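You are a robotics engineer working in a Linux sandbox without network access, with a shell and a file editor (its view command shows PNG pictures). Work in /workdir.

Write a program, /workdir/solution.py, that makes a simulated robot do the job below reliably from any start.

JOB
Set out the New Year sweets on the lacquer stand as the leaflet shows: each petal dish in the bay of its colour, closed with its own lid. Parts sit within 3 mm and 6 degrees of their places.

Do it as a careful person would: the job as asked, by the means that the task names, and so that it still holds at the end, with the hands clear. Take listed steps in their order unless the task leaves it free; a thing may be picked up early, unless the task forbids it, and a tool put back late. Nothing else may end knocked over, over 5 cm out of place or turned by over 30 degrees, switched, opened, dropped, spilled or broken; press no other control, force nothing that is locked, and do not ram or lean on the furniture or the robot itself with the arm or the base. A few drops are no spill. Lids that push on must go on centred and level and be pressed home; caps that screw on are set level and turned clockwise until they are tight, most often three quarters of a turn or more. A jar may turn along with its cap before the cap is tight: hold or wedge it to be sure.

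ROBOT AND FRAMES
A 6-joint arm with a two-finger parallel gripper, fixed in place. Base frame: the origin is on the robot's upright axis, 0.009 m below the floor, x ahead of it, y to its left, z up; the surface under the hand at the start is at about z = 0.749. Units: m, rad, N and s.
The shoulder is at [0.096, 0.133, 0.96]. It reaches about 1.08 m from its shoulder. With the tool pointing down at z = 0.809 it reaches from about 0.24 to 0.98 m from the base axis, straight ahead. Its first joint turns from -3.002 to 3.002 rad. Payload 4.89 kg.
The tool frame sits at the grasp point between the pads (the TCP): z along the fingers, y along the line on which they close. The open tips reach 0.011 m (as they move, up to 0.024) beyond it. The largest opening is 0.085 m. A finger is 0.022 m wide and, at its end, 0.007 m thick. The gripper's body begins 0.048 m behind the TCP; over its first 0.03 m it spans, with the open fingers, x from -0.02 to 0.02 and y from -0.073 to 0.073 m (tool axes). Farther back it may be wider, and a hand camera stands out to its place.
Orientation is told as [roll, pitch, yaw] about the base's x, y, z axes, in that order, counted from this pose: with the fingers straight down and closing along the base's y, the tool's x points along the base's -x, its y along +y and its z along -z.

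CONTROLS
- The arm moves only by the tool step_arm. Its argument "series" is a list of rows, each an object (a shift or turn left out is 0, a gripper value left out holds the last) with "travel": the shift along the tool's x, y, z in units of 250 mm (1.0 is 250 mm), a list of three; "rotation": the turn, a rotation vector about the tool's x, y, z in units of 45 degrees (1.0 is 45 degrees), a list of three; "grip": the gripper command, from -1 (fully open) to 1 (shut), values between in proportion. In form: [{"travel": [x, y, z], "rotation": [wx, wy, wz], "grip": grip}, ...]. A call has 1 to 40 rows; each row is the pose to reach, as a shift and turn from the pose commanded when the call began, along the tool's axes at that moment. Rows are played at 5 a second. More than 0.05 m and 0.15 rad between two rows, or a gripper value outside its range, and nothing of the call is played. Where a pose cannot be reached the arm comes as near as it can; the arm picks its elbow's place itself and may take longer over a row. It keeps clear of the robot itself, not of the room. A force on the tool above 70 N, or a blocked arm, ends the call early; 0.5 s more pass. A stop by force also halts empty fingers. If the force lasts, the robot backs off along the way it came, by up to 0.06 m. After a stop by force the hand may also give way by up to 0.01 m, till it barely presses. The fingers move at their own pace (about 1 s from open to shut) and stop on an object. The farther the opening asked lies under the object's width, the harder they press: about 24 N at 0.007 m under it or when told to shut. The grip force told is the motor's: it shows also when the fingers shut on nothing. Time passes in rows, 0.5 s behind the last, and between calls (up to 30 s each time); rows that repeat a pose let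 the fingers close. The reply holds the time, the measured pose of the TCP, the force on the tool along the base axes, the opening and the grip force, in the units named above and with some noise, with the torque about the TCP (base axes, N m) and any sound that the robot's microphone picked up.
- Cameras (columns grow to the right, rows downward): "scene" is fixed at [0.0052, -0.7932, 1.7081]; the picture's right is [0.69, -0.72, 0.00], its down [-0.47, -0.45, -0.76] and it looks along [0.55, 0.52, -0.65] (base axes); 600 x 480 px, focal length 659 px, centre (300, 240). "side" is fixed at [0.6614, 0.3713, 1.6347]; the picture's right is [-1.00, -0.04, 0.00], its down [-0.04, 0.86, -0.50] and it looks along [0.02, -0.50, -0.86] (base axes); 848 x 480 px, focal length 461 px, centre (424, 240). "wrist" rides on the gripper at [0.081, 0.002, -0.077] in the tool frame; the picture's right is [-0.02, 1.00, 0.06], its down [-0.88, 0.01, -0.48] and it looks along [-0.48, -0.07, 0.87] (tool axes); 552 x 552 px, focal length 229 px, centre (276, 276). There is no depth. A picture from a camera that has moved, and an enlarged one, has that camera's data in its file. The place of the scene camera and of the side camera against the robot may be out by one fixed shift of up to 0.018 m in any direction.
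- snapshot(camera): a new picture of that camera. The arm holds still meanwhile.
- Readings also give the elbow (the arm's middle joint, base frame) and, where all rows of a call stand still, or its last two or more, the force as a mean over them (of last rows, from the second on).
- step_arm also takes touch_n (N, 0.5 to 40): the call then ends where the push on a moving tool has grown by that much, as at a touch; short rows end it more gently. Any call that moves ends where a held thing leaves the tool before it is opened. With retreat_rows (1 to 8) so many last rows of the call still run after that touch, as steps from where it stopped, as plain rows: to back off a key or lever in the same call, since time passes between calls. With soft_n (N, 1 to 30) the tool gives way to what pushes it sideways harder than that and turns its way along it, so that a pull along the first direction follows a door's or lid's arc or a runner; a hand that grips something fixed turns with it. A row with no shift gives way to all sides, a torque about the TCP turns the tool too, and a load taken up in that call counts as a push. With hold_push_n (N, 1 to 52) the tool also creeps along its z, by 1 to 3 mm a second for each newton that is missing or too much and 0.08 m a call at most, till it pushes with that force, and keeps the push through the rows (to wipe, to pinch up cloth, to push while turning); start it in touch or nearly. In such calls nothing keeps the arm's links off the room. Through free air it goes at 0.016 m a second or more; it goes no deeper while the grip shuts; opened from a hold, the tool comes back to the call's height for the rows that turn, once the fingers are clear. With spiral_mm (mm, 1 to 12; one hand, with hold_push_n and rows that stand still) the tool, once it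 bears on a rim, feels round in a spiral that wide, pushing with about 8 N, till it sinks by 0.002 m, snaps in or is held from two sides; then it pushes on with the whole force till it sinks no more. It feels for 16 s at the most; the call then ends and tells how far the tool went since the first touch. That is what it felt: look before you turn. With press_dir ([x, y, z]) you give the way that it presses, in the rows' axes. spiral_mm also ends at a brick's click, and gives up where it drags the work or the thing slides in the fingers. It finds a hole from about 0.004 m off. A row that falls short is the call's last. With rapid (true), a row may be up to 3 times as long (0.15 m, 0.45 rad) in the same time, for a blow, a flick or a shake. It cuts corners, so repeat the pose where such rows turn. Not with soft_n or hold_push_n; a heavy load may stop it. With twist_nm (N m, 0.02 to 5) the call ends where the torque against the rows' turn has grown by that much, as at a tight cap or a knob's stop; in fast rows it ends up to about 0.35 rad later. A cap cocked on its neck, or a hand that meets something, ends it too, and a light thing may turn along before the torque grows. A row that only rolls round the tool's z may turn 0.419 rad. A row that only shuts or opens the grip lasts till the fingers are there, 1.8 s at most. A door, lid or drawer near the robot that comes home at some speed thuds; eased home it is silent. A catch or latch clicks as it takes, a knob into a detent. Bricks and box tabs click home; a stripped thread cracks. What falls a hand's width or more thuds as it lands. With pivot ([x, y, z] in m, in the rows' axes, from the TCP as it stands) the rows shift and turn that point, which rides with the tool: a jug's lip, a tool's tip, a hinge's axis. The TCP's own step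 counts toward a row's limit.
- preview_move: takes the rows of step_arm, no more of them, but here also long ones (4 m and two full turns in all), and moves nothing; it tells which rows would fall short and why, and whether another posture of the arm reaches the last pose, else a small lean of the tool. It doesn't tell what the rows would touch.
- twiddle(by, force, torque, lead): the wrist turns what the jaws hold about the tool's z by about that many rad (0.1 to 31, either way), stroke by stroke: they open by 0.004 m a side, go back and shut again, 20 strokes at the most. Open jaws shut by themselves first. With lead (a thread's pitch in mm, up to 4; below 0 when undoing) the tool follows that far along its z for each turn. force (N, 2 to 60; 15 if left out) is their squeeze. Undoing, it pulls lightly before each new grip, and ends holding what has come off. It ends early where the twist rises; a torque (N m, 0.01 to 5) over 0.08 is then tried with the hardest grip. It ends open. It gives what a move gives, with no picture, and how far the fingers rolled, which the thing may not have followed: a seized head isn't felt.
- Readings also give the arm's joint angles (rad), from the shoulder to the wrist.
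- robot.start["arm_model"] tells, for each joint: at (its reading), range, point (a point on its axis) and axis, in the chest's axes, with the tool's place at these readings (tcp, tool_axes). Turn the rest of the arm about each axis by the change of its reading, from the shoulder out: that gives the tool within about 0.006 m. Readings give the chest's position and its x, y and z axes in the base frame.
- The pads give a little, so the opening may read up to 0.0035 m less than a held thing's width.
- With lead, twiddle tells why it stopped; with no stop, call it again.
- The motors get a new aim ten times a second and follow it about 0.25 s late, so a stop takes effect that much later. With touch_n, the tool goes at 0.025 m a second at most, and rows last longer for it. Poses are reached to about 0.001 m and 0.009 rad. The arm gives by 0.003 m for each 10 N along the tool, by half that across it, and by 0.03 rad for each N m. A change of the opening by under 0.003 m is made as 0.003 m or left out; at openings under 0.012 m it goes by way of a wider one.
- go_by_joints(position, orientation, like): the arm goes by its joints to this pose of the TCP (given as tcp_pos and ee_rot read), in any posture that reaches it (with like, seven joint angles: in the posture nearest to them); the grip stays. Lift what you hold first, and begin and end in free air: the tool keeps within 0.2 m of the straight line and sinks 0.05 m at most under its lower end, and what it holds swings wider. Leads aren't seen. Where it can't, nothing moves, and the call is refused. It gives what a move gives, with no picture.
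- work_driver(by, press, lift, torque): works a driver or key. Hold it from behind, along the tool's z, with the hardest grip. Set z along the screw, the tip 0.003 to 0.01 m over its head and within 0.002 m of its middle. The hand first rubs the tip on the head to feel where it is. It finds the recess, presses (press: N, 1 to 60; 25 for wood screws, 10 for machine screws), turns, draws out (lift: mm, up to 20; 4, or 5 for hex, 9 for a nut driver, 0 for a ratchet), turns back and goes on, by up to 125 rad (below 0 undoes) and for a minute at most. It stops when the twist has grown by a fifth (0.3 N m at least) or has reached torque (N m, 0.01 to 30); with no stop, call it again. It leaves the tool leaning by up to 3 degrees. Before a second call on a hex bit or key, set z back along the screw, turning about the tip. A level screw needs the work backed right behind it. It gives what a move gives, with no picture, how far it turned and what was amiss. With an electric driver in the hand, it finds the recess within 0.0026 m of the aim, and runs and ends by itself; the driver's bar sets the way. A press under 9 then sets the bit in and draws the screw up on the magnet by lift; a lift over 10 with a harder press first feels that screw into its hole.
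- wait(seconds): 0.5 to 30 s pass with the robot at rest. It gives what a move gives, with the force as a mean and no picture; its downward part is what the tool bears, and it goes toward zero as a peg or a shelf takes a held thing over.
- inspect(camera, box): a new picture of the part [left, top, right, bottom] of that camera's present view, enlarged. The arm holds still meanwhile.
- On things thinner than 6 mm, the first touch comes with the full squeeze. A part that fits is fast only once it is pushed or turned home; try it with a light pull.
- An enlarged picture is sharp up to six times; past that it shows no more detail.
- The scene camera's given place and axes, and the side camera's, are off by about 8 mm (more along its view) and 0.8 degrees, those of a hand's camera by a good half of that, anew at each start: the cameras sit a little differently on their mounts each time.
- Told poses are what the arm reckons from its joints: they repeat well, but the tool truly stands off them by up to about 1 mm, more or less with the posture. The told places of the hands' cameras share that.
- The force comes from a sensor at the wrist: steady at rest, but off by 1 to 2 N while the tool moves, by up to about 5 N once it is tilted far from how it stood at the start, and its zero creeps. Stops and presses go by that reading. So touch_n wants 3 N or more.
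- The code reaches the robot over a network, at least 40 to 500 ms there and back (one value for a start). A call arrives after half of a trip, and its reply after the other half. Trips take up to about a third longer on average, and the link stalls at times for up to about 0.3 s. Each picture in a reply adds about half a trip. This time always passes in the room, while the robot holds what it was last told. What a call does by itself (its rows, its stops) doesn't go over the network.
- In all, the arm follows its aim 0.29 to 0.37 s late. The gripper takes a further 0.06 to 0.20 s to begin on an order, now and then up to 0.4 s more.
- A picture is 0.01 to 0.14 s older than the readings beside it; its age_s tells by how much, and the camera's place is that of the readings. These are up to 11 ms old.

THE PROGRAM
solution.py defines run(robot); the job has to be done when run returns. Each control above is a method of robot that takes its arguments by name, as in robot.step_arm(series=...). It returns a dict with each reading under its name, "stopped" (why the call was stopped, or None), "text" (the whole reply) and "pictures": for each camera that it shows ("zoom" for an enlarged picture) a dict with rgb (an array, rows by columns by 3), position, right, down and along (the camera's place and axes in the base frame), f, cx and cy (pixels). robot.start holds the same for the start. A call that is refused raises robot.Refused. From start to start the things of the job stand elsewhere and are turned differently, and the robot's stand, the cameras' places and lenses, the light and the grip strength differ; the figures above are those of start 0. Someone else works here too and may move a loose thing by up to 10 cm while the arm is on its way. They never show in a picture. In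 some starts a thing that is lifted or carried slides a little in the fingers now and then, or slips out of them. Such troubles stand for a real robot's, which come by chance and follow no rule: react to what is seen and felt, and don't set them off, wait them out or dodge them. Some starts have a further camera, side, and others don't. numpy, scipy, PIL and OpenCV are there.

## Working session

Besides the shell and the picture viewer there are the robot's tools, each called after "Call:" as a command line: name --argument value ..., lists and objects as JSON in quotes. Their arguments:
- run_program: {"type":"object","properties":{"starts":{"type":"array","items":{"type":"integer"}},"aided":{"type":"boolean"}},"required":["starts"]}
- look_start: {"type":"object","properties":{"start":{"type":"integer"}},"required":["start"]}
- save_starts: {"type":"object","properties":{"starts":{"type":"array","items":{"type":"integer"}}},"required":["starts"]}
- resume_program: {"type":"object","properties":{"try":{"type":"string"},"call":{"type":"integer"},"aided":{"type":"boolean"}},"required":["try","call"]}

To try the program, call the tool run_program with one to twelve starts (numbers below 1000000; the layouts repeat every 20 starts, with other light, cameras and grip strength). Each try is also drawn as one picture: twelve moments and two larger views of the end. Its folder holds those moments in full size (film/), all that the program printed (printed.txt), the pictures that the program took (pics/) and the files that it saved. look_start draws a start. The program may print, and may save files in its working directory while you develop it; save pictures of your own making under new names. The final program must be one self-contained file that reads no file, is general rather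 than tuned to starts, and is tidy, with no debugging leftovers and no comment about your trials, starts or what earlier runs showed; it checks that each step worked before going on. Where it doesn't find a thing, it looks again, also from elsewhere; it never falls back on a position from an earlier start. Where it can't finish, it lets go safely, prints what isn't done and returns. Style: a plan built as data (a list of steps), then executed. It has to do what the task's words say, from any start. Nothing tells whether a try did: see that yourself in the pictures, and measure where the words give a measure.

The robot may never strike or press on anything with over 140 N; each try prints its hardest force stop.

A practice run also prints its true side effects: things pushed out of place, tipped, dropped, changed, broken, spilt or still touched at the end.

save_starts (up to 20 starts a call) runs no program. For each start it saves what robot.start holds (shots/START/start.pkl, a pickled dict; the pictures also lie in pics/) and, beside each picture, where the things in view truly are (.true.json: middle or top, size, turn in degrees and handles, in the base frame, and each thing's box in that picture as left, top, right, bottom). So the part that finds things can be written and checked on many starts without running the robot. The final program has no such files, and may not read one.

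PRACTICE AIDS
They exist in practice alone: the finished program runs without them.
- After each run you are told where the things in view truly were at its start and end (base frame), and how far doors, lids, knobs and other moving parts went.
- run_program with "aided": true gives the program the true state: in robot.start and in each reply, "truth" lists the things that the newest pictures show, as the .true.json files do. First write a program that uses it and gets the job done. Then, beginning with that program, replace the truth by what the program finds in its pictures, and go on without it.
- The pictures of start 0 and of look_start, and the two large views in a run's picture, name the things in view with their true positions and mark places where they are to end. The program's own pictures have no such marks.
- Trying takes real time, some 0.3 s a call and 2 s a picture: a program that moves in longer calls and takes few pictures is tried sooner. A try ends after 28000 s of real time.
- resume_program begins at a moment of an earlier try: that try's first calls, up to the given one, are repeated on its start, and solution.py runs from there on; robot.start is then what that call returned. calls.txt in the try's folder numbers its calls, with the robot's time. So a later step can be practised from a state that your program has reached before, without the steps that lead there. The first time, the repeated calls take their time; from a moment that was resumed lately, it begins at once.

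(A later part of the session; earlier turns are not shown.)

```bash
cd /workdir && cat src/4_job.py
```

```text
# ---------------------------------------------------------------- the job

KINDS = ("dish", "lid")
TABLE_GUESS = 0.749         # only aims the first look; the stand tells the true height
LOOKOUT_HEIGHT = 0.33       # over the table: higher than the leaflet
PASSING = 0.014             # how much wider than a part the fingers open to pass it
EMPTY_GAP = 0.001           # fingers that shut farther than this hold nothing
STEEPEST = 52 * DEG         # the most that the hand leans
SURE = 0.72                 # the support from which a fit is believed


@dataclass(eq=False)
class Part:
    kind: str
    colour: str
    pose: np.ndarray = None     # where it was last seen or let go
    lost: bool = True
    seat: np.ndarray = None     # its pose on the stand, once it is seen to sit there
    tried: list = field(default_factory=list)       # the grasps that the hand has set out to take it by

    def __str__(self):
        return f"the {self.colour} {self.kind}"


def cheapest(options, surcharge):
    """Of (cost, choice) pairs, the choice that costs least together with its surcharge."""
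    least, best = np.inf, None
    for cost, choice in sorted(options, key=lambda option: option[0]):
        if cost >= least:
            break
        total = cost + surcharge(choice)
        if total < least:
            least, best = total, choice
    if best is None:
        raise Trouble("it is out of reach")
    return best


class Job:
    def __init__(self, robot):
        self.robot = robot
        self.arm = Arm(robot)
        self.eye = HandCamera(robot, self.arm)
        self.parts = {(kind, colour): Part(kind, colour) for kind in KINDS for colour in COLOURS}
        self.table, self.unit = TABLE_GUESS, MM
        self.stand, self.bays = None, {}
        self.ground = []                        # the poses in which parts were seen to stand on the table
        self.held, self.hold = None, None       # the part in the hand, and its pose in the tool frame

    # ---- what is where

    def blocks(self, kind, pose=np.eye(4)):
        return [transform(pose, block * self.unit) for block in BLOCKS[kind]]

    def edges(self, kind):
        return EDGES[kind].scaled(self.unit)

    def around(self, pose, radius, top=DISH_TOP):
        """Points round a thing, to enlarge a picture to."""
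        return transform(pose, at_height(circle(radius, count=16), 0, top) * self.unit)

    def standing(self, but=None, also_lost=False):
        """The kind and the pose of each part whose place is known, or was known last."""
        return [(part.kind, part.pose if part.seat is None else self.stand @ part.seat)
                for part in self.parts.values()
                if part.pose is not None and (also_lost or not part.lost) and part not in (self.held, but)]

    def on_table(self, pose):
        return (abs(pose[2, 3] - self.table) < 0.006 and tilt_of(pose) < 3 * DEG
                and apart(pose, self.stand)[0] > STAND_RADIUS * self.unit)

    def goal(self, part):
        """The pose in which a part is to end."""
        if part.kind == "dish":
            return self.stand @ raised(self.bays[part.colour], DECK_TOP * self.unit)
        seat = self.parts["dish", part.colour].seat
        if seat is None:
            raise Trouble("its dish is not in its bay")
        return self.stand @ raised(seat, (DISH_TOP - PLUG_TOP) * self.unit)

    def misfits(self, views, kind, pose):
        return colour_misfits(views, transform(pose, COLOUR_SPOTS[kind] * self.unit))

    def recognises(self, part, view, fit):
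        """Whether a fit is a good one, and of a thing that may have the part's colour."""
        misfits = dict(zip(COLOURS, self.misfits([view], part.kind, fit.pose)))
        return fit.support > SURE and misfits[part.colour] < min(misfits.values()) + GLARE + 0.2

    def ground_corners(self):
        """Points that span the ground on which the set was seen."""
        feet = [transform(pose, at_height(petal(), 0) * self.unit) for pose in self.ground]
        return np.vstack(feet + self.blocks("stand", self.stand))

    def room(self, points, but):
        """The least distance from the points to the stand and the other parts.

        Beyond the ground on which the set was seen, something like the leaflet may slope upward.
        """
        things = [("stand", self.stand), *self.standing(but, also_lost=True)]
        blocks = [block for thing in things for block in self.blocks(*thing)]
        ground = np.vstack([self.arm.base, self.ground_corners(), *self.blocks(but.kind, but.pose)])
        beyond = outside(ground[:, :2], points[:, :2]) - 0.01
        slope = np.maximum(points[:, 2] - self.table, 0) * np.cos(60 * DEG) - beyond * np.sin(60 * DEG)
        return np.min([slope, *(outside(block, points) for block in blocks)])

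    def crowding(self, part, tool, width):
        """The cost of a pose at which the open hand or the wrist comes close to anything but the part."""
        hand = [transform(tool, block) for block in (*hand_blocks(width + PASSING), self.eye.block)]
        wrist = [joint + box((-0.06, 0.06), (-0.06, 0.06), (-0.08, 0.06)) for joint in self.arm.posture(tool).wrist]
        points = np.vstack([filled(block) for block in hand + wrist])
        if points[:, 2].min() < self.table + 2 * MM:
            return np.inf
        return max(0.004 - self.room(points, part), 0) / (2 * MM)

    # ---- getting about

    def overhead(self, bearing, distance):
        """The point high over the table at a bearing and distance from the first joint."""
        return transform(frame(self.arm.base * [1, 1, 0], bearing), (max(distance, 0.4), 0, self.table + LOOKOUT_HEIGHT))

    def lookout(self, bearing, distance):
        """A high pose from which the camera sees the table at that bearing and distance."""
        lean = frame(turn=(0, -8 * DEG if distance > 0.72 else 0, 0))
        return frame(self.overhead(bearing, min(distance, 0.72)), bearing) @ lean @ HAND_DOWN

    def load(self):
        return self.blocks(self.held.kind, self.hold) if self.held else []

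    def aloft(self, pose, load=()):
        """The pose, moved to where the hand passes over the whole set: upward with a load, else along the fingers."""
        tops = [block[:, 2].max() for thing in self.standing(also_lost=True) for block in self.blocks(*thing)]
        top = max(tops + [self.table + (DECK_TOP + DISH_TOP) * self.unit])
        rise = top + 0.02 - transform(pose, np.vstack([*hand_blocks(0.01), self.eye.block, *load]))[:, 2].min()
        return raised(pose, rise) if load else drawn_back(pose, rise / -pose[2, 2])

    def in_reach(self, tool, load):
        return all(self.arm.reaches(pose) for pose in (tool, self.aloft(tool), self.aloft(tool, load)))

    def rise(self):
        clear = self.aloft(self.arm.pose, self.load())
        if clear[2, 3] > self.arm.pose[2, 3] + 0.004:
            self.arm.move(clear)

    def travel(self, pose, gap=None):
        """Goes over the set to a pose; where the hand has to swing over far, it does so higher up."""
        self.rise()
        if tilt_of(inv(self.arm.pose) @ pose) > 25 * DEG:
            for end in (self.arm.pose, pose):
                higher = raised(end, 0.05)
                if end[2, 3] < self.table + 0.25 and self.arm.reaches(higher):
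                    self.arm.move(higher)
        self.arm.move(pose, gap)

    def overlook(self, point):
        """Goes to a lookout over the point, unless it already lies well in view."""
        ray = point - self.eye.pose()[:3, 3]
        ahead, aside, down = ray @ self.arm.pose[:3, :3] * [-1, 1, 1]
        if not (down > 0.3 and -0.1 < ahead / down < 0.5 and abs(aside / down) < 0.45):
            self.travel(self.lookout(*self.arm.polar(point)), WIDE_OPEN)

    def look_across(self, point, radius, yaw, back):
        """A view of a spot from high up and so far back, facing by yaw to the left of straight outward."""
        yaw += self.arm.polar(point)[0]
        bearing, distance = self.arm.polar(transform(frame(point, yaw), (-back, 0, 0)))
        self.travel(frame(self.overhead(bearing, min(distance, 0.8)), yaw) @ HAND_DOWN, WIDE_OPEN)
        return self.eye.look(self.around(frame(point), radius / self.unit))

    def withdraw(self):
        self.travel(self.lookout(self.arm.polar(self.arm.pose[:3, 3])[0], 0.45), WIDE_OPEN)

    # ---- the stand

    def find_stand(self):
        """Spots the stand in any camera, moving the arm for other views if need be, and measures it."""
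        views = [View(picture) for picture in self.robot.start["pictures"].values()]
        self.arm.move(raised(self.arm.pose, max(self.table + LOOKOUT_HEIGHT - self.arm.pose[2, 3], 0)))
        for bearing in (0, 0.6, 1.2, -0.6, -1.2, 0):
            spotted = [search_stand(view, (0.55, 0, self.table), 0.9, 4 * MM, np.arange(0.78, 1.17, 0.03) * MM)
                       for view in views]
            score, pose, _ = max(spotted, key=lambda entry: entry[0])
            if score > 0.28 and self.measure_stand(pose[:3, 3]):
                return
            self.arm.move(self.lookout(bearing, 0.55))
            views = [self.eye.look(), View(self.robot.snapshot(camera="scene")["pictures"]["scene"])]
        raise Trouble("the stand was not found")

    def measure_stand(self, near):
        """Views the stand from several sides, which also calibrates the camera; names its bays."""
        self.arm.move(self.lookout(*self.arm.polar(near)))
        views = [self.eye.look(self.around(frame(near), STAND_RADIUS + 50))]
        _, pose, unit = search_stand(views[0], near, 0.24, 1.5 * MM, np.arange(0.76, 1.18, 0.015) * MM)
        if best_fit(views, EDGES["stand"].scaled(unit), [pose], UPRIGHT).support < 0.45:
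            return False
        bearing, _ = self.arm.polar(pose[:3, 3])
        for roll, pitch, yaw, ahead, aside in ((25, 0, 0, -0.02, -0.12), (0, 0, -100, -0.02, 0), (0, 20, 0, 0.03, 0),
                                               (0, -15, 0, -0.12, 0), (0, 0, 100, -0.02, 0), (-25, 0, 0, -0.02, 0.12)):
            turn = Rotation.from_euler("xyz", (roll * DEG, pitch * DEG, 0)).as_rotvec()
            camera = frame(pose[:3, 3], bearing + yaw * DEG) @ frame((ahead, aside, 0.24), turn=turn)
            self.arm.move(camera @ HAND_DOWN @ frame(-self.eye.mount[:3, 3]))
            self.arm.rest()
            views.append(self.eye.look(self.around(pose, STAND_RADIUS + 15)))
        stand, unit, correction, support = calibrate(views, pose, unit)
        if support < SURE:
            return False
        self.stand, self.table, self.unit, self.eye.correction = stand, stand[2, 3], unit, correction
        for view in views:
            view.camera = view.told @ correction
        bays = [frame(yaw=angle) @ frame((BAY_RADIUS * unit, 0, 0)) for angle in BAY_ANGLES]
        _, order = linear_sum_assignment(np.array([self.misfits(views, "bay", stand @ bay) for bay in bays]).T)
        self.bays = {colour: bays[index] for colour, index in zip(COLOURS, order)}
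        return True

    def track_stand(self, near, radius):
        """Refines the stand's pose from a picture; returns whether it lay about where it was thought to."""
        view = self.eye.look(self.around(near, radius))
        view.cover(self.eye.tool_in(view), self.load())
        for kind, pose in self.standing():
            view.cover(pose, self.blocks(kind))
        fit = best_fit([view], self.edges("stand"), [self.stand], UPRIGHT)
        found = fit.support > 0.6 and abs(fit.pose[2, 3] - self.table) < 0.004
        if found:
            self.stand = fit.pose
        return found

    def find_stand_again(self):
        """Finds a stand that has been moved; the colours tell which way round it is."""
        def mismatch(stand):
            total = 0.0
            for index, (colour, bay) in enumerate(self.bays.items()):
                layers = [("bay", bay)] + [(kind, self.parts[kind, colour].seat) for kind in KINDS]
                kind, seat = [layer for layer in layers if layer[1] is not None][-1]
                total += self.misfits([view], kind, stand @ seat)[index]
            return total

        before = self.stand
        bearing, distance = self.arm.polar(before[:3, 3])
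        for swing, out in ((0, 0.1), (0.15, 0.15), (-0.15, 0.05)):
            self.travel(self.lookout(bearing + swing, min(distance + out, 0.72)))
            view = self.eye.look(self.around(before, STAND_RADIUS + 110))
            view.cover(self.eye.tool_in(view), self.load())
            _, pose, _ = search_stand(view, before[:3, 3], 0.3, 1.5 * MM, [self.unit])
            self.stand = min((pose @ frame(yaw=angle) for angle in BAY_ANGLES), key=mismatch)
            if self.track_stand(self.stand, STAND_RADIUS + 5):
                return
        self.stand = before
        raise Trouble("the stand is no longer to be seen")

    # ---- finding parts

    def note(self, part, pose):
        part.pose, part.lost, part.seat = pose, False, None
        if self.on_table(pose) and all(apart(pose, other)[0] > 0.01 for other in self.ground):
            self.ground.append(pose)

    def fit_on_table(self, view, kind, near):
        (_, guess), = search([view], OUTLINES[kind].scaled(self.unit), frame((*near[:2], self.table)),
                             0.08, MM, FULL_TURN)
        return best_fit([view], self.edges(kind), [guess], UPRIGHT)

    def fit_askew(self, view, kind, guess):
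        """The fit of a part that may have shifted and tipped a little from the guess."""
        fit = best_fit([view], self.edges(kind), [guess], FREE)
        if fit.support > 0.88:
            return fit
        tips = np.array([-10, 0, 10]) * DEG
        planes = [guess @ frame((0, 0, sink), turn=(roll, pitch, 0))
                  for sink, roll, pitch in product((-0.008, 0, 0.008), tips, tips)]
        found = [search([view], OUTLINES[kind].scaled(self.unit), plane, 0.07, MM, np.arange(-21, 22, 3) * DEG)[0]
                 for plane in planes]
        return best_fit([view], self.edges(kind), [fit.pose] + [pose for _, pose in found], FREE, hops=40)

    def scan(self, lookouts, middle, half):
        """Looks from these poses for parts that stand on the table, then closely at each likely spot."""
        views = []
        for pose in lookouts:
            self.travel(pose, WIDE_OPEN)
            views.append(self.eye.look())
        spots, sightings = [], {kind: [] for kind in KINDS}
        for kind in KINDS:
            found = search(views, OUTLINES[kind].scaled(self.unit), frame((*middle[:2], self.table)),
                           half, 2 * MM, FULL_TURN, 16)
            spots += [(kind, pose) for score, pose in found if score > 0.3 and self.on_table(pose)][:8]
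        for kind, pose in sorted(spots, key=lambda spot: -self.arm.polar(spot[1][:3, 3])[0]):
            self.overlook(pose[:3, 3])
            view = self.eye.look(self.around(pose, 60))
            fit = self.fit_on_table(view, kind, pose[:3, 3])
            is_new = all(apart(fit.pose, other)[0] > 0.02 for other, _ in sightings[kind])
< truncated lines 288-304 >
...  for places in ([(0.55, 0.48), (0, 0.48), (-0.55, 0.48), (-0.45, 0.8), (0, 0.8), (0.45, 0.8)],
                       [(0.8, 0.8), (0.9, 0.45), (0.25, 0.62), (-0.25, 0.62), (-0.9, 0.45), (-0.8, 0.8)]):
            self.scan([self.lookout(bearing + swing, out) for swing, out in places], self.stand[:3, 3], 0.68)
            if not any(part.lost for part in self.parts.values()):
                return

    def find_tumbled(self, part, near, half):
        """Looks from four sides for a part that may lie any way up, also on the stand or on other parts."""
        views = [self.look_across(near, half, yaw, 0.1) for yaw in np.array([-135, -45, 45, 135]) * DEG]
        for view in views:
            scale = view.focal / norm(view.camera[:3, 3] - near)
            cover_paper(view, self.ground_corners(), 0.12 * scale)
            cover_other_colours(view, part.colour, 0.012 * scale)
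        known = [transform(pose, self.edges(kind).points) for kind, pose in [("stand", self.stand), *self.standing()]]
        score, pose = search_tumbled(views, part.kind, self.unit, near, half, np.vstack(known))
        if score < 0.27:
            return
        pose = best_fit(views, self.edges(part.kind), [pose], FREE).pose
        if part.kind == "dish" and tilt_of(pose) > 60 * DEG:
            views = [self.look_across(pose[:3, 3], 0.07, yaw, 0.3) for yaw in np.array([70, 0, -70]) * DEG]
            pose = right_way_round(views, pose, self.unit)
        self.note(part, pose)

    def find_again(self, part):
        """Searches ever more widely for a part."""
        near = np.r_[(self.stand if part.pose is None else part.pose)[:2, 3], self.table]
        bearing, distance = self.arm.polar(near)
        searches = [(self.scan, [self.lookout(bearing + swing, distance) for swing in (-0.12, 0.12)], near, 0.25),
                    (self.find_tumbled, part, near, 0.18), (self.survey,), (self.find_tumbled, part, near, 0.32)]
        for look, *details in searches:
            look(*details)
            if not part.lost:
                return
        raise Trouble("it is nowhere to be seen")

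    # ---- picking

    def drawbacks(self, part, grasp, poses):
        """The cost of a grasp on a part in these poses: for reach, for lack of room, and for having been tried."""
        tools = [pose @ grasp.pose for pose in poses]
        if not all(self.in_reach(tool, self.blocks(part.kind, grasp.hold)) for tool in tools):
            return np.inf
        repeats = sum(close(grasp.pose, other.pose, 0.012, 15 * DEG) for other in part.tried)
        return repeats / 2 + sum(self.crowding(part, tool, grasp.width) for tool in tools)

    def choose_grasp(self, part):
        """A grasp that suits both ends of the way; best is an upright hand with its camera over the pointed end."""
        options = [(yaw_of(grasp.pose @ HAND_DOWN) ** 2 / 4 + 12 * tilt_of(grasp.pose @ HAND_DOWN), grasp)
                   for grasp in carrying_grasps(part.kind, self.unit, np.arange(-30, 31, 5) * DEG)]
        return cheapest(options, lambda grasp: self.drawbacks(part, grasp, (part.pose, self.goal(part))))

    def sight(self, part):
        """Measures a part on the table from where the hand is; returns whether it lay as expected."""
        view = self.eye.look(self.around(part.pose, 58))
        for kind, pose in [("stand", self.stand), *self.standing(part)]:
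            view.cover(pose, self.blocks(kind))
        fit = best_fit([view], self.edges(part.kind), [frame(part.pose[:3, 3], yaw_of(part.pose))], UPRIGHT)
        if fit.support < 0.85:
            fit = max(fit, self.fit_on_table(view, part.kind, part.pose[:3, 3]), key=lambda found: found.support)
        if not (self.recognises(part, view, fit) and self.on_table(fit.pose)):
            raise Trouble("it is not where it was")
        as_expected = close(part.pose, fit.pose, 0.006, 5 * DEG)
        self.note(part, fit.pose)
        return as_expected

    def hover(self, part, grasp):
        part.tried.append(grasp)
        self.travel(self.aloft(part.pose @ grasp.pose), grasp.width + PASSING)

    def reach_down(self, tool):
        self.arm.move(drawn_back(tool, 0.03))
        if self.arm.feel(tool, 5, 0.004):
            raise Trouble("the fingers met something on the way down")

    def take(self, part, hold, least_gap):
        self.arm.grip(0)
        if self.arm.gap < least_gap:
            raise Trouble("the fingers did not close on it")
        self.held, self.hold = part, hold

    def slide_out(self, part):
        """Draws a held part, still on the table, clear of the stand's overhanging rim."""
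        rays = (transform(part.pose, self.edges(part.kind).points) - self.stand[:3, 3]) * [1, 1, 0]
        nearest = min(rays, key=norm)
        gap = norm(nearest) - STAND_RADIUS * self.unit
        if gap < 0.005:
            self.arm.feel(frame(nearest / norm(nearest) * (0.01 - gap) + MM * UP) @ self.arm.pose, 8, 2 * MM)

    def pick(self, part):
        for _ in range(4):
            grasp = self.choose_grasp(part)
            self.hover(part, grasp)
            if self.sight(part):
                break
        else:
            raise Trouble("it does not stay in one place")
        self.reach_down(part.pose @ grasp.pose)
        if not self.sight(part):
            raise Trouble("it moved as the hand came down")
        if apart(self.arm.pose, part.pose @ grasp.pose)[0] > 1.5 * MM:
            self.arm.feel(part.pose @ grasp.pose, 5, MM)
        self.take(part, inv(self.arm.pose) @ part.pose, grasp.width - 0.005)
        self.slide_out(part)
        self.measure_hold()

    def measure_hold(self):
        """Sees how the part lies in the fingers now."""
        view = self.eye.look(transform(self.arm.pose @ self.hold, at_height(petal(10), 0, DISH_TOP) * self.unit))
        tool = self.eye.tool_in(view)
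        fit = self.fit_askew(view, self.held.kind, tool @ self.hold)
        if fit.support < SURE:
            raise Trouble("it is not to be made out in the fingers")
        self.hold = inv(tool) @ fit.pose

    # ---- placing

    def line_up(self, part, height):
        """Brings the held part to that height over its goal, by pictures of both."""
        foot = at_height(petal(), 0) * self.unit
        for allowed in np.linspace(0.8, 1.5, 8) * MM:
            if not self.track_stand(self.goal(part), 110):
                self.find_stand_again()
                self.travel(self.aloft(self.goal(part) @ inv(self.hold), self.load()))
                continue
            self.measure_hold()
            wanted = raised(self.goal(part), height)
            misses = transform(self.arm.pose @ self.hold, foot) - transform(wanted, foot)
            if norm(misses * [1, 1, 0.4], axis=1).max() < allowed:
                return
            if misses[:, 2].mean() > 0.01 and norm(misses[:, :2], axis=1).max() > 0.008:
                self.arm.move(self.aloft(wanted @ inv(self.hold), self.load()))
            self.arm.move(wanted @ inv(self.hold))
        raise Trouble("it could not be lined up")

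    def press_home(self, part, force):
        """Lowers the held part until it bears; returns whether it then lies at its full depth."""
        home = self.goal(part) @ inv(self.hold)
        bears = self.arm.feel(raised(home, -0.01), force, 1.2 * MM)
        return bears and self.arm.pose[2, 3] - home[2, 3] < 1.5 * MM

    def place(self, part):
        depth = (BAY_TOP - DECK_TOP if part.kind == "dish" else PLUG_TOP) * self.unit
        for force in (6, 8, 12, 16):
            self.travel(self.aloft(self.goal(part) @ inv(self.hold), self.load()))
            self.line_up(part, depth + 0.005)
            if self.press_home(part, force):
                self.let_go()
                return
        raise Trouble("it does not go home")

    def let_go(self):
        if self.held:
            self.held.pose, self.held.lost = self.arm.pose @ self.hold, True
            self.held = None
        self.arm.grip(self.arm.gap + PASSING)
        self.rise()

    def check_seat(self, part, allowed):
        """Sees whether a part sits level and at full depth in its place, and notes just how."""
        measured = part.seat is not None
        if not measured:
            part.seat, part.lost = inv(self.stand) @ self.goal(part), False
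        tracked = self.track_stand(self.goal(part), 110)
        goal, edges = self.goal(part), self.edges(part.kind)
        view = self.eye.look(self.around(goal, 55))
        fit = best_fit([view], edges.only(edges.points[:, 2] > CHAMFER * self.unit + MM), [goal], FREE, hops=40)
        outline = OUTLINES[part.kind].scaled(self.unit).points
        misses = transform(fit.pose, outline) - transform(goal, outline)
        if not (tracked and self.recognises(part, view, fit) and np.abs(misses).max() < allowed):
            part.seat = None
        elif not measured:
            part.seat = inv(self.stand) @ frame(goal[:3, 3] + misses.mean(axis=0) * [1, 1, 0], yaw_of(fit.pose))
        return part.seat is not None

    def check_closely(self, part):
        self.travel(self.aloft(self.goal(part) @ self.choose_grasp(part).pose), WIDE_OPEN)
        return self.check_seat(part, 2 * MM)

    # ---- after a mishap

    def retrieve(self, part):
        """Takes a part that lies askew from wherever the hand can get at it, and stands it on the table."""
        options = []
        for grasp in all_grasps(part.kind, self.unit):
            lean_now, lean_then = tilt_of(part.pose @ grasp.pose @ HAND_DOWN), tilt_of(HAND_DOWN @ grasp.hold)
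            if lean_now < STEEPEST:
                skew, roll = tilt_of(grasp.hold @ grasp.pose), self.arm.posture(part.pose @ grasp.pose).roll
                by_wall = grasp.width < 0.005
                options.append((lean_now ** 2 + lean_then ** 2 + 6 * skew ** 2 + abs(roll) / 20 + by_wall, grasp))
        grasp = cheapest(options, lambda option: self.drawbacks(part, option, [part.pose]))
        self.hover(part, grasp)
        self.reach_down(part.pose @ grasp.pose)
        self.take(part, grasp.hold, EMPTY_GAP)
        self.put_down()
        self.let_go()

    def free_spots(self):
        """The spots among those where parts were seen that are roomiest and nearest to the robot."""
        def appeal(spot):
            room = self.room(np.array([spot + 0.01 * UP]), self.held)
            return min(room, 0.09) - 0.1 * self.arm.polar(spot)[1]

        seen = [np.r_[pose[:2, 3], self.table] for pose in self.ground]
        return sorted(np.unique(filled(seen), axis=0), key=appeal)[-3:]

    def put_down(self):
        """Lowers the held part onto a free spot of the table, as nearly upright as the hand can lean."""
        def surcharge(tool):
            return self.crowding(self.held, tool, self.arm.gap) if self.in_reach(tool, self.load()) else np.inf

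        upright, spots, options = inv(self.hold), self.free_spots(), []
        plumb = Rotation.align_vectors(-UP, upright[:3, 2])[0].as_rotvec()
        for lean in (STEEPEST, STEEPEST / 2, DEG):
            tipped = plumb * (1 - lean / max(norm(plumb), lean))
            tool = frame(turn=tipped) @ upright
            corners = transform(tool, np.vstack(self.load()))
            tool = frame(-np.r_[corners[:, :2].mean(axis=0), corners[:, 2].min()]) @ tool
            places = [frame(spot, yaw) @ tool for spot in spots for yaw in FULL_TURN[::6]]
            options += [(10 * norm(tipped) + apart(self.arm.pose, place)[1] / 5, place) for place in places]
        tool = cheapest(options, surcharge)
        self.travel(self.aloft(tool, self.load()))
        self.arm.move(raised(tool, 0.04))
        self.lower(0.055)

    def lower(self, depth=0.1):
        self.arm.feel(raised(self.arm.pose, -depth), 4, 2 * MM)

    def free_hand(self):
        """Leaves the hand empty and clear; at worst, what it holds is set down right where it is."""
        for set_down in (self.put_down, self.put_down, self.lower):
            try:
                self.arm.rest(1.5)
                if self.held and self.arm.gap > EMPTY_GAP:
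                    set_down()
                self.let_go()
                return
            except Trouble as trouble:
                print(f"Freeing the hand: {trouble}.")
        raise Trouble("the hand could not be freed")

    # ---- the steps

    def advance(self, part, directly):
        """Takes a part one stage on: from the table to its place, or else first to a good spot on the table."""
        if directly and self.on_table(part.pose):
            self.pick(part)
            self.place(part)
            if not self.check_seat(part, 2 * MM):
                raise Trouble("it does not sit right")
        elif not (close(part.pose, self.goal(part), 0.004, 4 * DEG) and self.check_closely(part)):
            self.retrieve(part)

    def set_out(self, kind, colour):
        """Brings one part to its place, starting afresh after any mishap."""
        part, dish = self.parts[kind, colour], self.parts["dish", colour]
        for attempt in range(9):
            if part.seat is not None or (kind == "lid" and dish.seat is None):
                return
            try:
                if part.lost:
                    self.find_again(part)
                if attempt > 0 and kind == "lid" and self.on_table(part.pose):
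                    self.review("dish", colour)
                self.advance(part, directly=attempt != 4)
            except Trouble as trouble:
                print(f"Setting out {part}: {trouble}.")
                self.free_hand()
                part.lost = True

    def review(self, kind, colour):
        """Sees from above that a part still sits in its place, and sets it out again if it doesn't."""
        part = self.parts[kind, colour]
        if part.seat is not None:
            self.overlook(self.goal(part)[:3, 3])
            if not self.track_stand(self.stand, STAND_RADIUS + 5):
                self.find_stand_again()
            part.lost = not (self.check_seat(part, 3 * MM) or self.check_closely(part))
        self.set_out(kind, colour)


def make_plan():
    """The leaflet's steps: the stand, then the five dishes, then the five lids."""
    plan = [(Job.find_stand,), (Job.survey,)]
    plan += [(step, kind, colour) for kind in KINDS for step in (Job.set_out, Job.review) for colour in COLOURS]
    return plan + [(Job.withdraw,)]


def carry_out(job, plan):
    """Runs the steps in turn; returns whether it came to their end."""
    try:
        for step, *details in plan:
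            step(job, *details)
    except Exception as trouble:
        print(f"Stopped: {trouble}.")
        return False
    return True


def run(robot):
    job = Job(robot)
    if not carry_out(job, make_plan()):
        carry_out(job, [(Job.free_hand,), (Job.withdraw,)])
    undone = [str(part) for part in job.parts.values() if part.seat is None]
    print(f"Not set out: {', '.join(undone)}." if undone else "All five dishes are set out and closed.")
```

```bash
cd /workdir && sed -n 283,310p src/4_job.py; cat src/3_robot.py
```

```text
        for kind, pose in sorted(spots, key=lambda spot: -self.arm.polar(spot[1][:3, 3])[0]):
            self.overlook(pose[:3, 3])
            view = self.eye.look(self.around(pose, 60))
            fit = self.fit_on_table(view, kind, pose[:3, 3])
            is_new = all(apart(fit.pose, other)[0] > 0.02 for other, _ in sightings[kind])
            if fit.support > SURE and self.on_table(fit.pose) and is_new:
                sightings[kind].append((fit.pose, self.misfits([view], kind, fit.pose)))
        for kind in KINDS:
            self.name(kind, sightings[kind])

    def name(self, kind, sightings):
        """Shares the sightings out among the loose parts by colour, and by where these were before."""
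        loose = [part for part in self.parts.values() if part.kind == kind and part.seat is None]
        costs = [[misfits[list(COLOURS).index(part.colour)] + (not part.lost and apart(part.pose, pose)[0] > 0.02)
                  for part in loose] for pose, misfits in sightings]
        for row, column in zip(*linear_sum_assignment(np.reshape(costs, (len(sightings), len(loose))))):
            self.note(loose[column], sightings[row][0])

    def survey(self):
        """Finds all parts; where one is missing, it looks again from other places."""
        bearing, _ = self.arm.polar(self.stand[:3, 3])
        for places in ([(0.55, 0.48), (0, 0.48), (-0.55, 0.48), (-0.45, 0.8), (0, 0.8), (0.45, 0.8)],
                       [(0.8, 0.8), (0.9, 0.45), (0.25, 0.62), (-0.25, 0.62), (-0.9, 0.45), (-0.8, 0.8)]):
            self.scan([self.lookout(bearing + swing, out) for swing, out in places], self.stand[:3, 3], 0.68)
            if not any(part.lost for part in self.parts.values()):
                return

    def find_tumbled(self, part, near, half):
# ---------------------------------------------------------------- the robot

class Trouble(Exception):
    """A step did not work as it should."""


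class Posture(NamedTuple):
    swing: float            # the angle of the first joint
    roll: float             # the angle of the last joint
    wrist: np.ndarray       # the two bends of the wrist, and the end of the forearm


class Arm:
    """Moves the tool to poses in the base frame, and tells which poses it can reach."""

    def __init__(self, robot):
        self.robot = robot
        model = robot.start["arm_model"]
        points, axes = np.array(model["point"]), np.array(model["axis"])
        self.base = robot.start["chest position"] + points[0]
        self.length = sum(norm(np.cross(points[b] - points[a], axes[1])) for a, b in ((1, 3), (3, 4)))
        self.side_link = (points[6] - points[0]) @ axes[1]
        self.wrist_link = abs((points[6] - points[5]) @ axes[5])
        self.hand_link = (model["tcp"] - points[5]) @ axes[6]
        self.roll_limit = model["range"][6][1]
        self.read(robot.start)

    def read(self, reply):
        self.pose = frame(reply["tcp_pos"], turn=Rotation.from_euler("xyz", reply["ee_rot"]).as_rotvec()) @ HAND_DOWN
        self.gap = reply["finger_gap"]

    def polar(self, point):
        """A point's bearing and distance from the first joint."""
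        x, y = point[:2] - self.base[:2]
        return np.arctan2(y, x), np.hypot(x, y)

    def posture(self, pose):
        along = pose[:3, 2]
        wrist = pose[:3, 3] - self.hand_link * along
        bearing, distance = self.polar(wrist)
        swing = bearing - np.arcsin(min(self.side_link / distance, 1))
        side = np.array([-np.sin(swing), np.cos(swing), 0])
        out = np.cross(along, side) / norm(np.cross(along, side))
        return Posture(swing, np.arctan2(np.cross(pose[:3, 0], out) @ along, -pose[:3, 0] @ out),
                       np.cumsum([wrist, -self.wrist_link * out, -self.side_link * side], axis=0))

    def reaches(self, pose):
        _, roll, wrist = self.posture(pose)
        return 0.1 < norm(wrist[-1] - self.base) < self.length - 0.008 and abs(roll) < self.roll_limit - 0.2

    def play(self, steps, gap=None, **stops):
        """Plays poses that are given from the tool as it stands. Returns why it stopped early, if it did."""
        grip = {} if gap is None else {"grip": float(np.clip(1 - 2 * gap / WIDE_OPEN, -1, 1))}
        rows = [{"travel": (step[:3, 3] / 0.25).tolist(),
                 "rotation": (Rotation.from_matrix(step[:3, :3]).as_rotvec() / (45 * DEG)).tolist(), **grip}
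                for step in steps]
        reply = self.robot.step_arm(series=rows, **stops)
        self.read(reply)
        if "left the tool" in (reply["stopped"] or ""):
            raise Trouble("it slipped out of the fingers")
        return reply["stopped"]

    def move(self, target, gap=None):
        """An eased straight move through free air; the hand turns the way round that its joint allows."""
        step = inv(self.pose) @ target
        lean = Rotation.align_vectors(step[:3, 2], UP)[0]
        twist = (lean.inv() * Rotation.from_matrix(step[:3, :3])).as_rotvec()[2]
        swing, roll = np.subtract(self.posture(target)[:2], self.posture(self.pose)[:2])
        twist += 2 * np.pi * round((roll - swing - twist) / (2 * np.pi))
        rows = max(norm(step[:3, 3]) / 0.04, np.hypot(twist, lean.magnitude()) / 0.14)
        share = 1.0 if rows < 21 else 0.5
        speeds = np.r_[1 / 3, 2 / 3, np.ones(max(int(rows * share) - 1, 0)), 2 / 3, 1 / 3, 0]
        stopped = self.play([frame(t * step[:3, 3], t * twist, t * lean.as_rotvec())
                             for t in share * speeds.cumsum() / speeds.sum()], gap)
        if stopped:
            raise Trouble(f"a move ended early ({stopped})")
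        if share < 1:
            self.move(target)

    def feel(self, target, force, stride):
        """A slow straight move, `stride` a row, that ends at a touch. Returns whether it ended early."""
        step = inv(self.pose) @ target
        turn = Rotation.from_matrix(step[:3, :3]).as_rotvec()
        count = int(np.clip(norm(step[:3, 3]) / stride, 2, 40))
        shares = np.arange(1, count + 1) / count
        return bool(self.play([frame(t * step[:3, 3], turn=t * turn) for t in shares], touch_n=force))

    def grip(self, gap):
        self.play([np.eye(4)] * 3, gap)

    def rest(self, seconds=0.5):
        self.read(self.robot.wait(seconds=seconds))


class HandCamera:
    def __init__(self, robot, arm):
        self.robot, self.arm = robot, arm
        self.lens = View(robot.start["pictures"]["wrist"])
        self.mount = inv(arm.pose) @ self.lens.told
        self.correction = np.eye(4)
        self.block = transform(self.mount, box((-0.024, 0.024), (-0.024, 0.024), (-0.035, 0.005)))

    def pose(self):
        return self.arm.pose @ self.mount @ self.correction

    def tool_in(self, view):
        return view.told @ inv(self.mount)

    def look(self, points=None):
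        """A new picture, enlarged to the given points."""
        if points is None:
            picture = self.robot.snapshot(camera="wrist")["pictures"]["wrist"]
        else:
            pixels, size = self.lens.project(points, self.pose()), np.array(self.lens.covered.shape[::-1])
            low = np.clip(pixels.min(axis=0), 0, size - 60)
            high = np.clip(pixels.max(axis=0), low + 60, size)
            picture = self.robot.inspect(camera="wrist", box=[int(v) for v in (*low, *high)])["pictures"]["zoom"]
        view = View(picture, self.correction)
        view.cover(self.tool_in(view), hand_blocks(self.arm.gap))
        return view
```

```bash
cd /workdir && cat src/1_shapes.py
```

```text
"""Sets out the New Year sweets: each petal dish in the bay of its colour, then each lid on its dish.

Things are found and measured by fitting their edges to the hand camera's pictures; colour only
names them. The stand is the target on which that camera is calibrated, and it gives the height of
the table and the size of the set. Poses are 4 x 4 matrices. A part's own frame lies under the
middle of its outline, with x from the pointed to the round end.
"""
from dataclasses import dataclass, field
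from itertools import combinations, product
from typing import NamedTuple

import cv2
import numpy as np
from numpy.linalg import inv, norm
from scipy import fft
from scipy.optimize import least_squares, linear_sum_assignment
from scipy.spatial import ConvexHull
from scipy.spatial.transform import Rotation

MM = 0.001
DEG = np.pi / 180
UP = np.array([0.0, 0.0, 1.0])
FULL_TURN = np.arange(0, 360, 4) * DEG
HAND_DOWN = np.diag([-1.0, 1.0, -1.0, 1.0])
WIDE_OPEN = 0.085
PAD_DEPTH = 0.008           # from the fingertips back to the spot with which the pads hold

# The set's proportions, in units of 1/83 of a dish's length. The unit itself is measured.
HALF_PETAL = [(41.5, 0.0), (38.4, 12.9), (29.7, 22.7), (17.0, 27.2), (3.9, 25.4), (-36.0, 9.2), (-41.5, 3.8)]
PETAL_WIDTH, WIDEST_X, LONG_WALL = 54.4, 14.0, (-11.0, 18.2)
FLAT_TWISTS = np.array([-21, 21, -159, 159]) * DEG      # two sides of the petal run along each of these
CHAMFER, DISH_TOP, RIM_WIDTH = 1.65, 37.8, 2.2
PLUG_INSET, PLUG_TOP, LID_EDGE_TOP, LID_TOP, LID_BEVEL = 2.9, 6.55, 9.8, 14.1, 5.3
KNOB_X, KNOB_RADIUS, KNOB_TOP = 7.3, 7.8, 32.0
FLOWER_X, FLOWER_TOP, FLOWER_SPREAD, FLOWER_LEAF, FLOWER_DOT = -16.35, 14.45, 3.75, 2.75, 1.4
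DECK_TOP, RING_TOP, BAY_TOP = 16.5, 20.75, 27.1
STAND_RADIUS, RING_WIDTH = 137.8, 3.4
BAY_RADIUS, BAY_INSIDE, BAY_OUTSIDE = 80.45, 2.25, 4.65
DOT_CIRCLE, DOT_RADIUS, DOT_TOP = 109.3, 2.65, 17.05
BAY_ANGLES = np.arange(5) * 72 * DEG


# ---------------------------------------------------------------- geometry

def frame(position=(0, 0, 0), yaw=0.0, turn=(0, 0, 0)):
    """The pose at a position, turned by yaw about z and then by a rotation vector."""
    pose = np.eye(4)
    pose[:3, :3] = (Rotation.from_rotvec(turn) * Rotation.from_rotvec(yaw * UP)).as_matrix()
    pose[:3, 3] = position
    return pose


def transform(pose, points):
    return np.asarray(points) @ pose[:3, :3].T + pose[:3, 3]


def raised(pose, height):
    return frame(height * UP) @ pose


def drawn_back(tool, distance):
    return tool @ frame(-distance * UP)


def yaw_of(pose):
    return np.arctan2(pose[1, 0], pose[0, 0])


def tilt_of(pose):
    return np.arccos(np.clip(pose[2, 2], -1, 1))


def apart(first, second):
    """The distance and the angle between two poses."""
    step = inv(first) @ second
    return norm(step[:3, 3]), Rotation.from_matrix(step[:3, :3]).magnitude()


def close(first, second, distance, angle):
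    return np.less(apart(first, second), (distance, angle)).all()


def box(xs, ys, zs):
    return np.array(list(product(xs, ys, zs)))


def filled(corners):
    """The corners of a block, with points on all the lines between them."""
    return np.vstack([np.linspace(first, second, 5) for first, second in combinations(corners, 2)])


def outside(corners, points):
    """How far, at least, the points lie outside the convex hull of the corners."""
    planes = ConvexHull(corners).equations
    return (points @ planes[:, :-1].T + planes[:, -1]).max(axis=1)


def at_height(outline, *heights):
    return np.vstack([np.c_[outline, np.full(len(outline), z)] for z in heights])


def circle(radius, centre=(0, 0), count=12):
    angles = np.arange(count) * 2 * np.pi / count
    return np.c_[np.cos(angles), np.sin(angles)] * radius + centre


def petal(grow=0.0):
    """The corners of the petal outline, anticlockwise, with its sides moved outward by grow."""
    half = np.array(HALF_PETAL)
    corners = np.vstack([half, half[:0:-1] * [1, -1]])
    sides = np.roll(corners, -1, axis=0) - corners
    after = sides[:, ::-1] * [1, -1] / norm(sides, axis=1, keepdims=True)
    before = np.roll(after, 1, axis=0)
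    return corners + grow * (before + after) / (1 + (before * after).sum(axis=1, keepdims=True))


def flower():
    """The outline of the flower that is printed on a lid."""
    leaves = np.repeat(90 * DEG + BAY_ANGLES, 6)
    around = leaves + np.tile(np.linspace(-80, 80, 6), 5) * DEG
    return (FLOWER_SPREAD * np.c_[np.cos(leaves), np.sin(leaves)]
            + FLOWER_LEAF * np.c_[np.cos(around), np.sin(around)] + [FLOWER_X, 0])


class Edges(NamedTuple):
    """Points on a thing's edges. One shows where either of its two `facing` points toward the camera."""
    points: np.ndarray
    tangents: np.ndarray
    facing: np.ndarray

    def scaled(self, unit):
        return self._replace(points=self.points * unit)

    def only(self, rows):
        return Edges(*(column[rows] for column in self))


def loop(outline, height, spacing, facing=(90, 90)):
    """The edges along a closed, level outline; they face outward and up by so many degrees."""
    points, tangents = [], []
    for start, end in zip(outline, np.roll(outline, -1, axis=0)):
        count = max(1, round(norm(end - start) / spacing))
        points += [start + (end - start) * (k + 0.5) / count for k in range(count)]
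        tangents += [(end - start) / norm(end - start)] * count
    tangents = at_height(np.array(tangents), 0)
    normals = [np.cos(angle * DEG) * np.cross(tangents, UP) + np.sin(angle * DEG) * UP for angle in facing]
    return Edges(at_height(np.array(points), height), tangents, np.stack(normals, axis=1))


def joined(loops):
    return Edges(*map(np.concatenate, zip(*loops)))


def bay_rims(grow):
    outline = at_height(petal(grow) + [BAY_RADIUS, 0], 0)
    return [loop(transform(frame(yaw=angle), outline)[:, :2], BAY_TOP, 4) for angle in BAY_ANGLES]


def stand_edges():
    dots = [loop(circle(DOT_RADIUS, centre), DOT_TOP, 4) for centre in -circle(DOT_CIRCLE, count=5)]
    rings = [loop(circle(STAND_RADIUS - inset, count=64), RING_TOP, 20) for inset in (0, RING_WIDTH)]
    return joined(bay_rims(BAY_OUTSIDE) + bay_rims(BAY_INSIDE) + dots + rings)


EDGES = {
    "stand": stand_edges(),
    "dish": joined([loop(petal(), DISH_TOP, 2, (90, 0)), loop(petal(-RIM_WIDTH), DISH_TOP, 3),
                    loop(petal(), CHAMFER, 3, (-7, -45))]),
    "lid": joined([loop(petal(-PLUG_INSET), CHAMFER, 3, (-70, -70)), loop(petal(), PLUG_TOP, 2, (-20, -20)),
                   loop(petal(), LID_EDGE_TOP, 2, (50, 0)), loop(petal(-LID_BEVEL), LID_TOP, 4),
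                   loop(flower(), FLOWER_TOP, 2), loop(circle(FLOWER_DOT, (FLOWER_X, 0), 8), FLOWER_TOP, 2)]),
}

UNDERSIDE = at_height(np.vstack([0.3 * petal(), 0.6 * petal()]), 0)

# The level outlines by which things are searched for.
OUTLINES = {
    "stand": joined(bay_rims(BAY_OUTSIDE - 1) + [loop(circle(STAND_RADIUS - 3, count=128), BAY_TOP, 20)]),
    "dish": joined([loop(petal(0.5), DISH_TOP, 2), loop(petal(-3), DISH_TOP, 2)]),
    "lid": loop(petal(), LID_EDGE_TOP - 1, 2),
}

# The corners of the convex blocks that enclose a thing.
BLOCKS = {
    "stand": [np.vstack([at_height(circle(STAND_RADIUS + 3, count=16), 0, RING_TOP),
                         at_height(circle(STAND_RADIUS - 8, count=16), BAY_TOP)])],
    "dish": [at_height(petal(), 0, DISH_TOP)],
    "lid": [at_height(petal(), 0, LID_TOP), at_height(circle(KNOB_RADIUS + 1, (KNOB_X, 0)), LID_TOP, KNOB_TOP)],
}


def fingertip(gap):
    """How far the fingers reach beyond the TCP: they swing on links as they open."""
    return np.sqrt(0.057 ** 2 - (gap / 2 - 0.005) ** 2) - 0.0325


def hand_blocks(gap):
    """The fingers, their links and the gripper's body as convex blocks in the tool frame."""
    tip, half = fingertip(gap), gap / 2
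    finger = np.vstack([box((-0.012, 0.012), (half - 0.001, half + 0.009), [tip]),
                        box((-0.012, 0.012), (half - 0.001, half + 0.017), [tip - 0.02, tip - 0.04])])
    links = np.vstack([box((-0.02, 0.02), (half + 0.001, half + 0.034), [tip - 0.039]),
                       box((-0.02, 0.02), (0.006, 0.075), [-0.06])])
    body = np.vstack([box((-0.02, 0.02), (-0.03, 0.03), [-0.047]), box((-0.04, 0.04), (-0.075, 0.075), [-0.066])])
    return [finger, finger * [1, -1, 1], links, links * [1, -1, 1], body]


class Grasp(NamedTuple):
    pose: np.ndarray        # of the tool, in the part's frame
    width: float            # of what the fingers have to pass
    hold: np.ndarray        # the part's pose in the tool frame, once the pads have turned it square


def pinch(pads, lean, width, skew=0.0):
    """The grasp that closes along the y of `pads`, or askew of it, and leans away from its z."""
    pads, tool = pads @ frame(turn=(0, lean, 0)), frame((fingertip(width) - PAD_DEPTH) * UP) @ HAND_DOWN
    return Grasp(pads @ frame(turn=(skew, 0, 0)) @ tool,
                 (width + 2 * PAD_DEPTH * abs(np.sin(skew))) / np.cos(skew), inv(pads @ tool))


def carrying_grasps(kind, unit, leans):
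    """The grasps across a dish's round end, or on a lid's knob."""
    if kind == "dish":
        middle, lowest, width, twists = WIDEST_X, BAY_TOP - DECK_TOP + 6, PETAL_WIDTH, FLAT_TWISTS
    else:
        middle, lowest, width, twists = KNOB_X, LID_TOP + 3, 2 * KNOB_RADIUS, np.arange(0, 360, 30) * DEG
    for twist, lean in product(twists, leans):
        height = lowest * unit + PAD_DEPTH * np.cos(lean) + 0.01 * abs(np.sin(lean))
        yield pinch(frame((middle * unit, 0, height), twist), lean, width * unit)


def all_grasps(kind, unit):
    """The grasps from all round a part: also those on its two faces, across its underside, and on a dish's wall."""
    yield from carrying_grasps(kind, unit, np.arange(-70, 71, 10) * DEG)
    top, skews = (DISH_TOP * unit, [0]) if kind == "dish" else (LID_TOP * unit, np.arange(-36, 37, 18) * DEG)
    side = loop(petal(), 0, 15).scaled(unit)
    for point, tangent in zip(side.points, side.tangents):
        outward = frame(point + top / 2 * UP, np.arctan2(tangent[1], tangent[0])) @ frame(turn=(np.pi / 2, 0, 0))
        for way, lean, skew in product((0, np.pi), (-0.6, 0, 0.6), skews):
            yield pinch(outward @ frame(-7 * unit * UP, way), lean, top, skew)
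    for twist in FLAT_TWISTS:
        for lean in np.arange(80, 281, 20) * DEG:
            yield pinch(frame((WIDEST_X * unit, 0, top / 2), twist), lean, PETAL_WIDTH * unit)
        if kind == "dish":
            x, y = np.multiply(LONG_WALL, unit)
            yield pinch(frame((x, y * np.sign(np.tan(twist)), top), twist), 0, RIM_WIDTH * unit)
```

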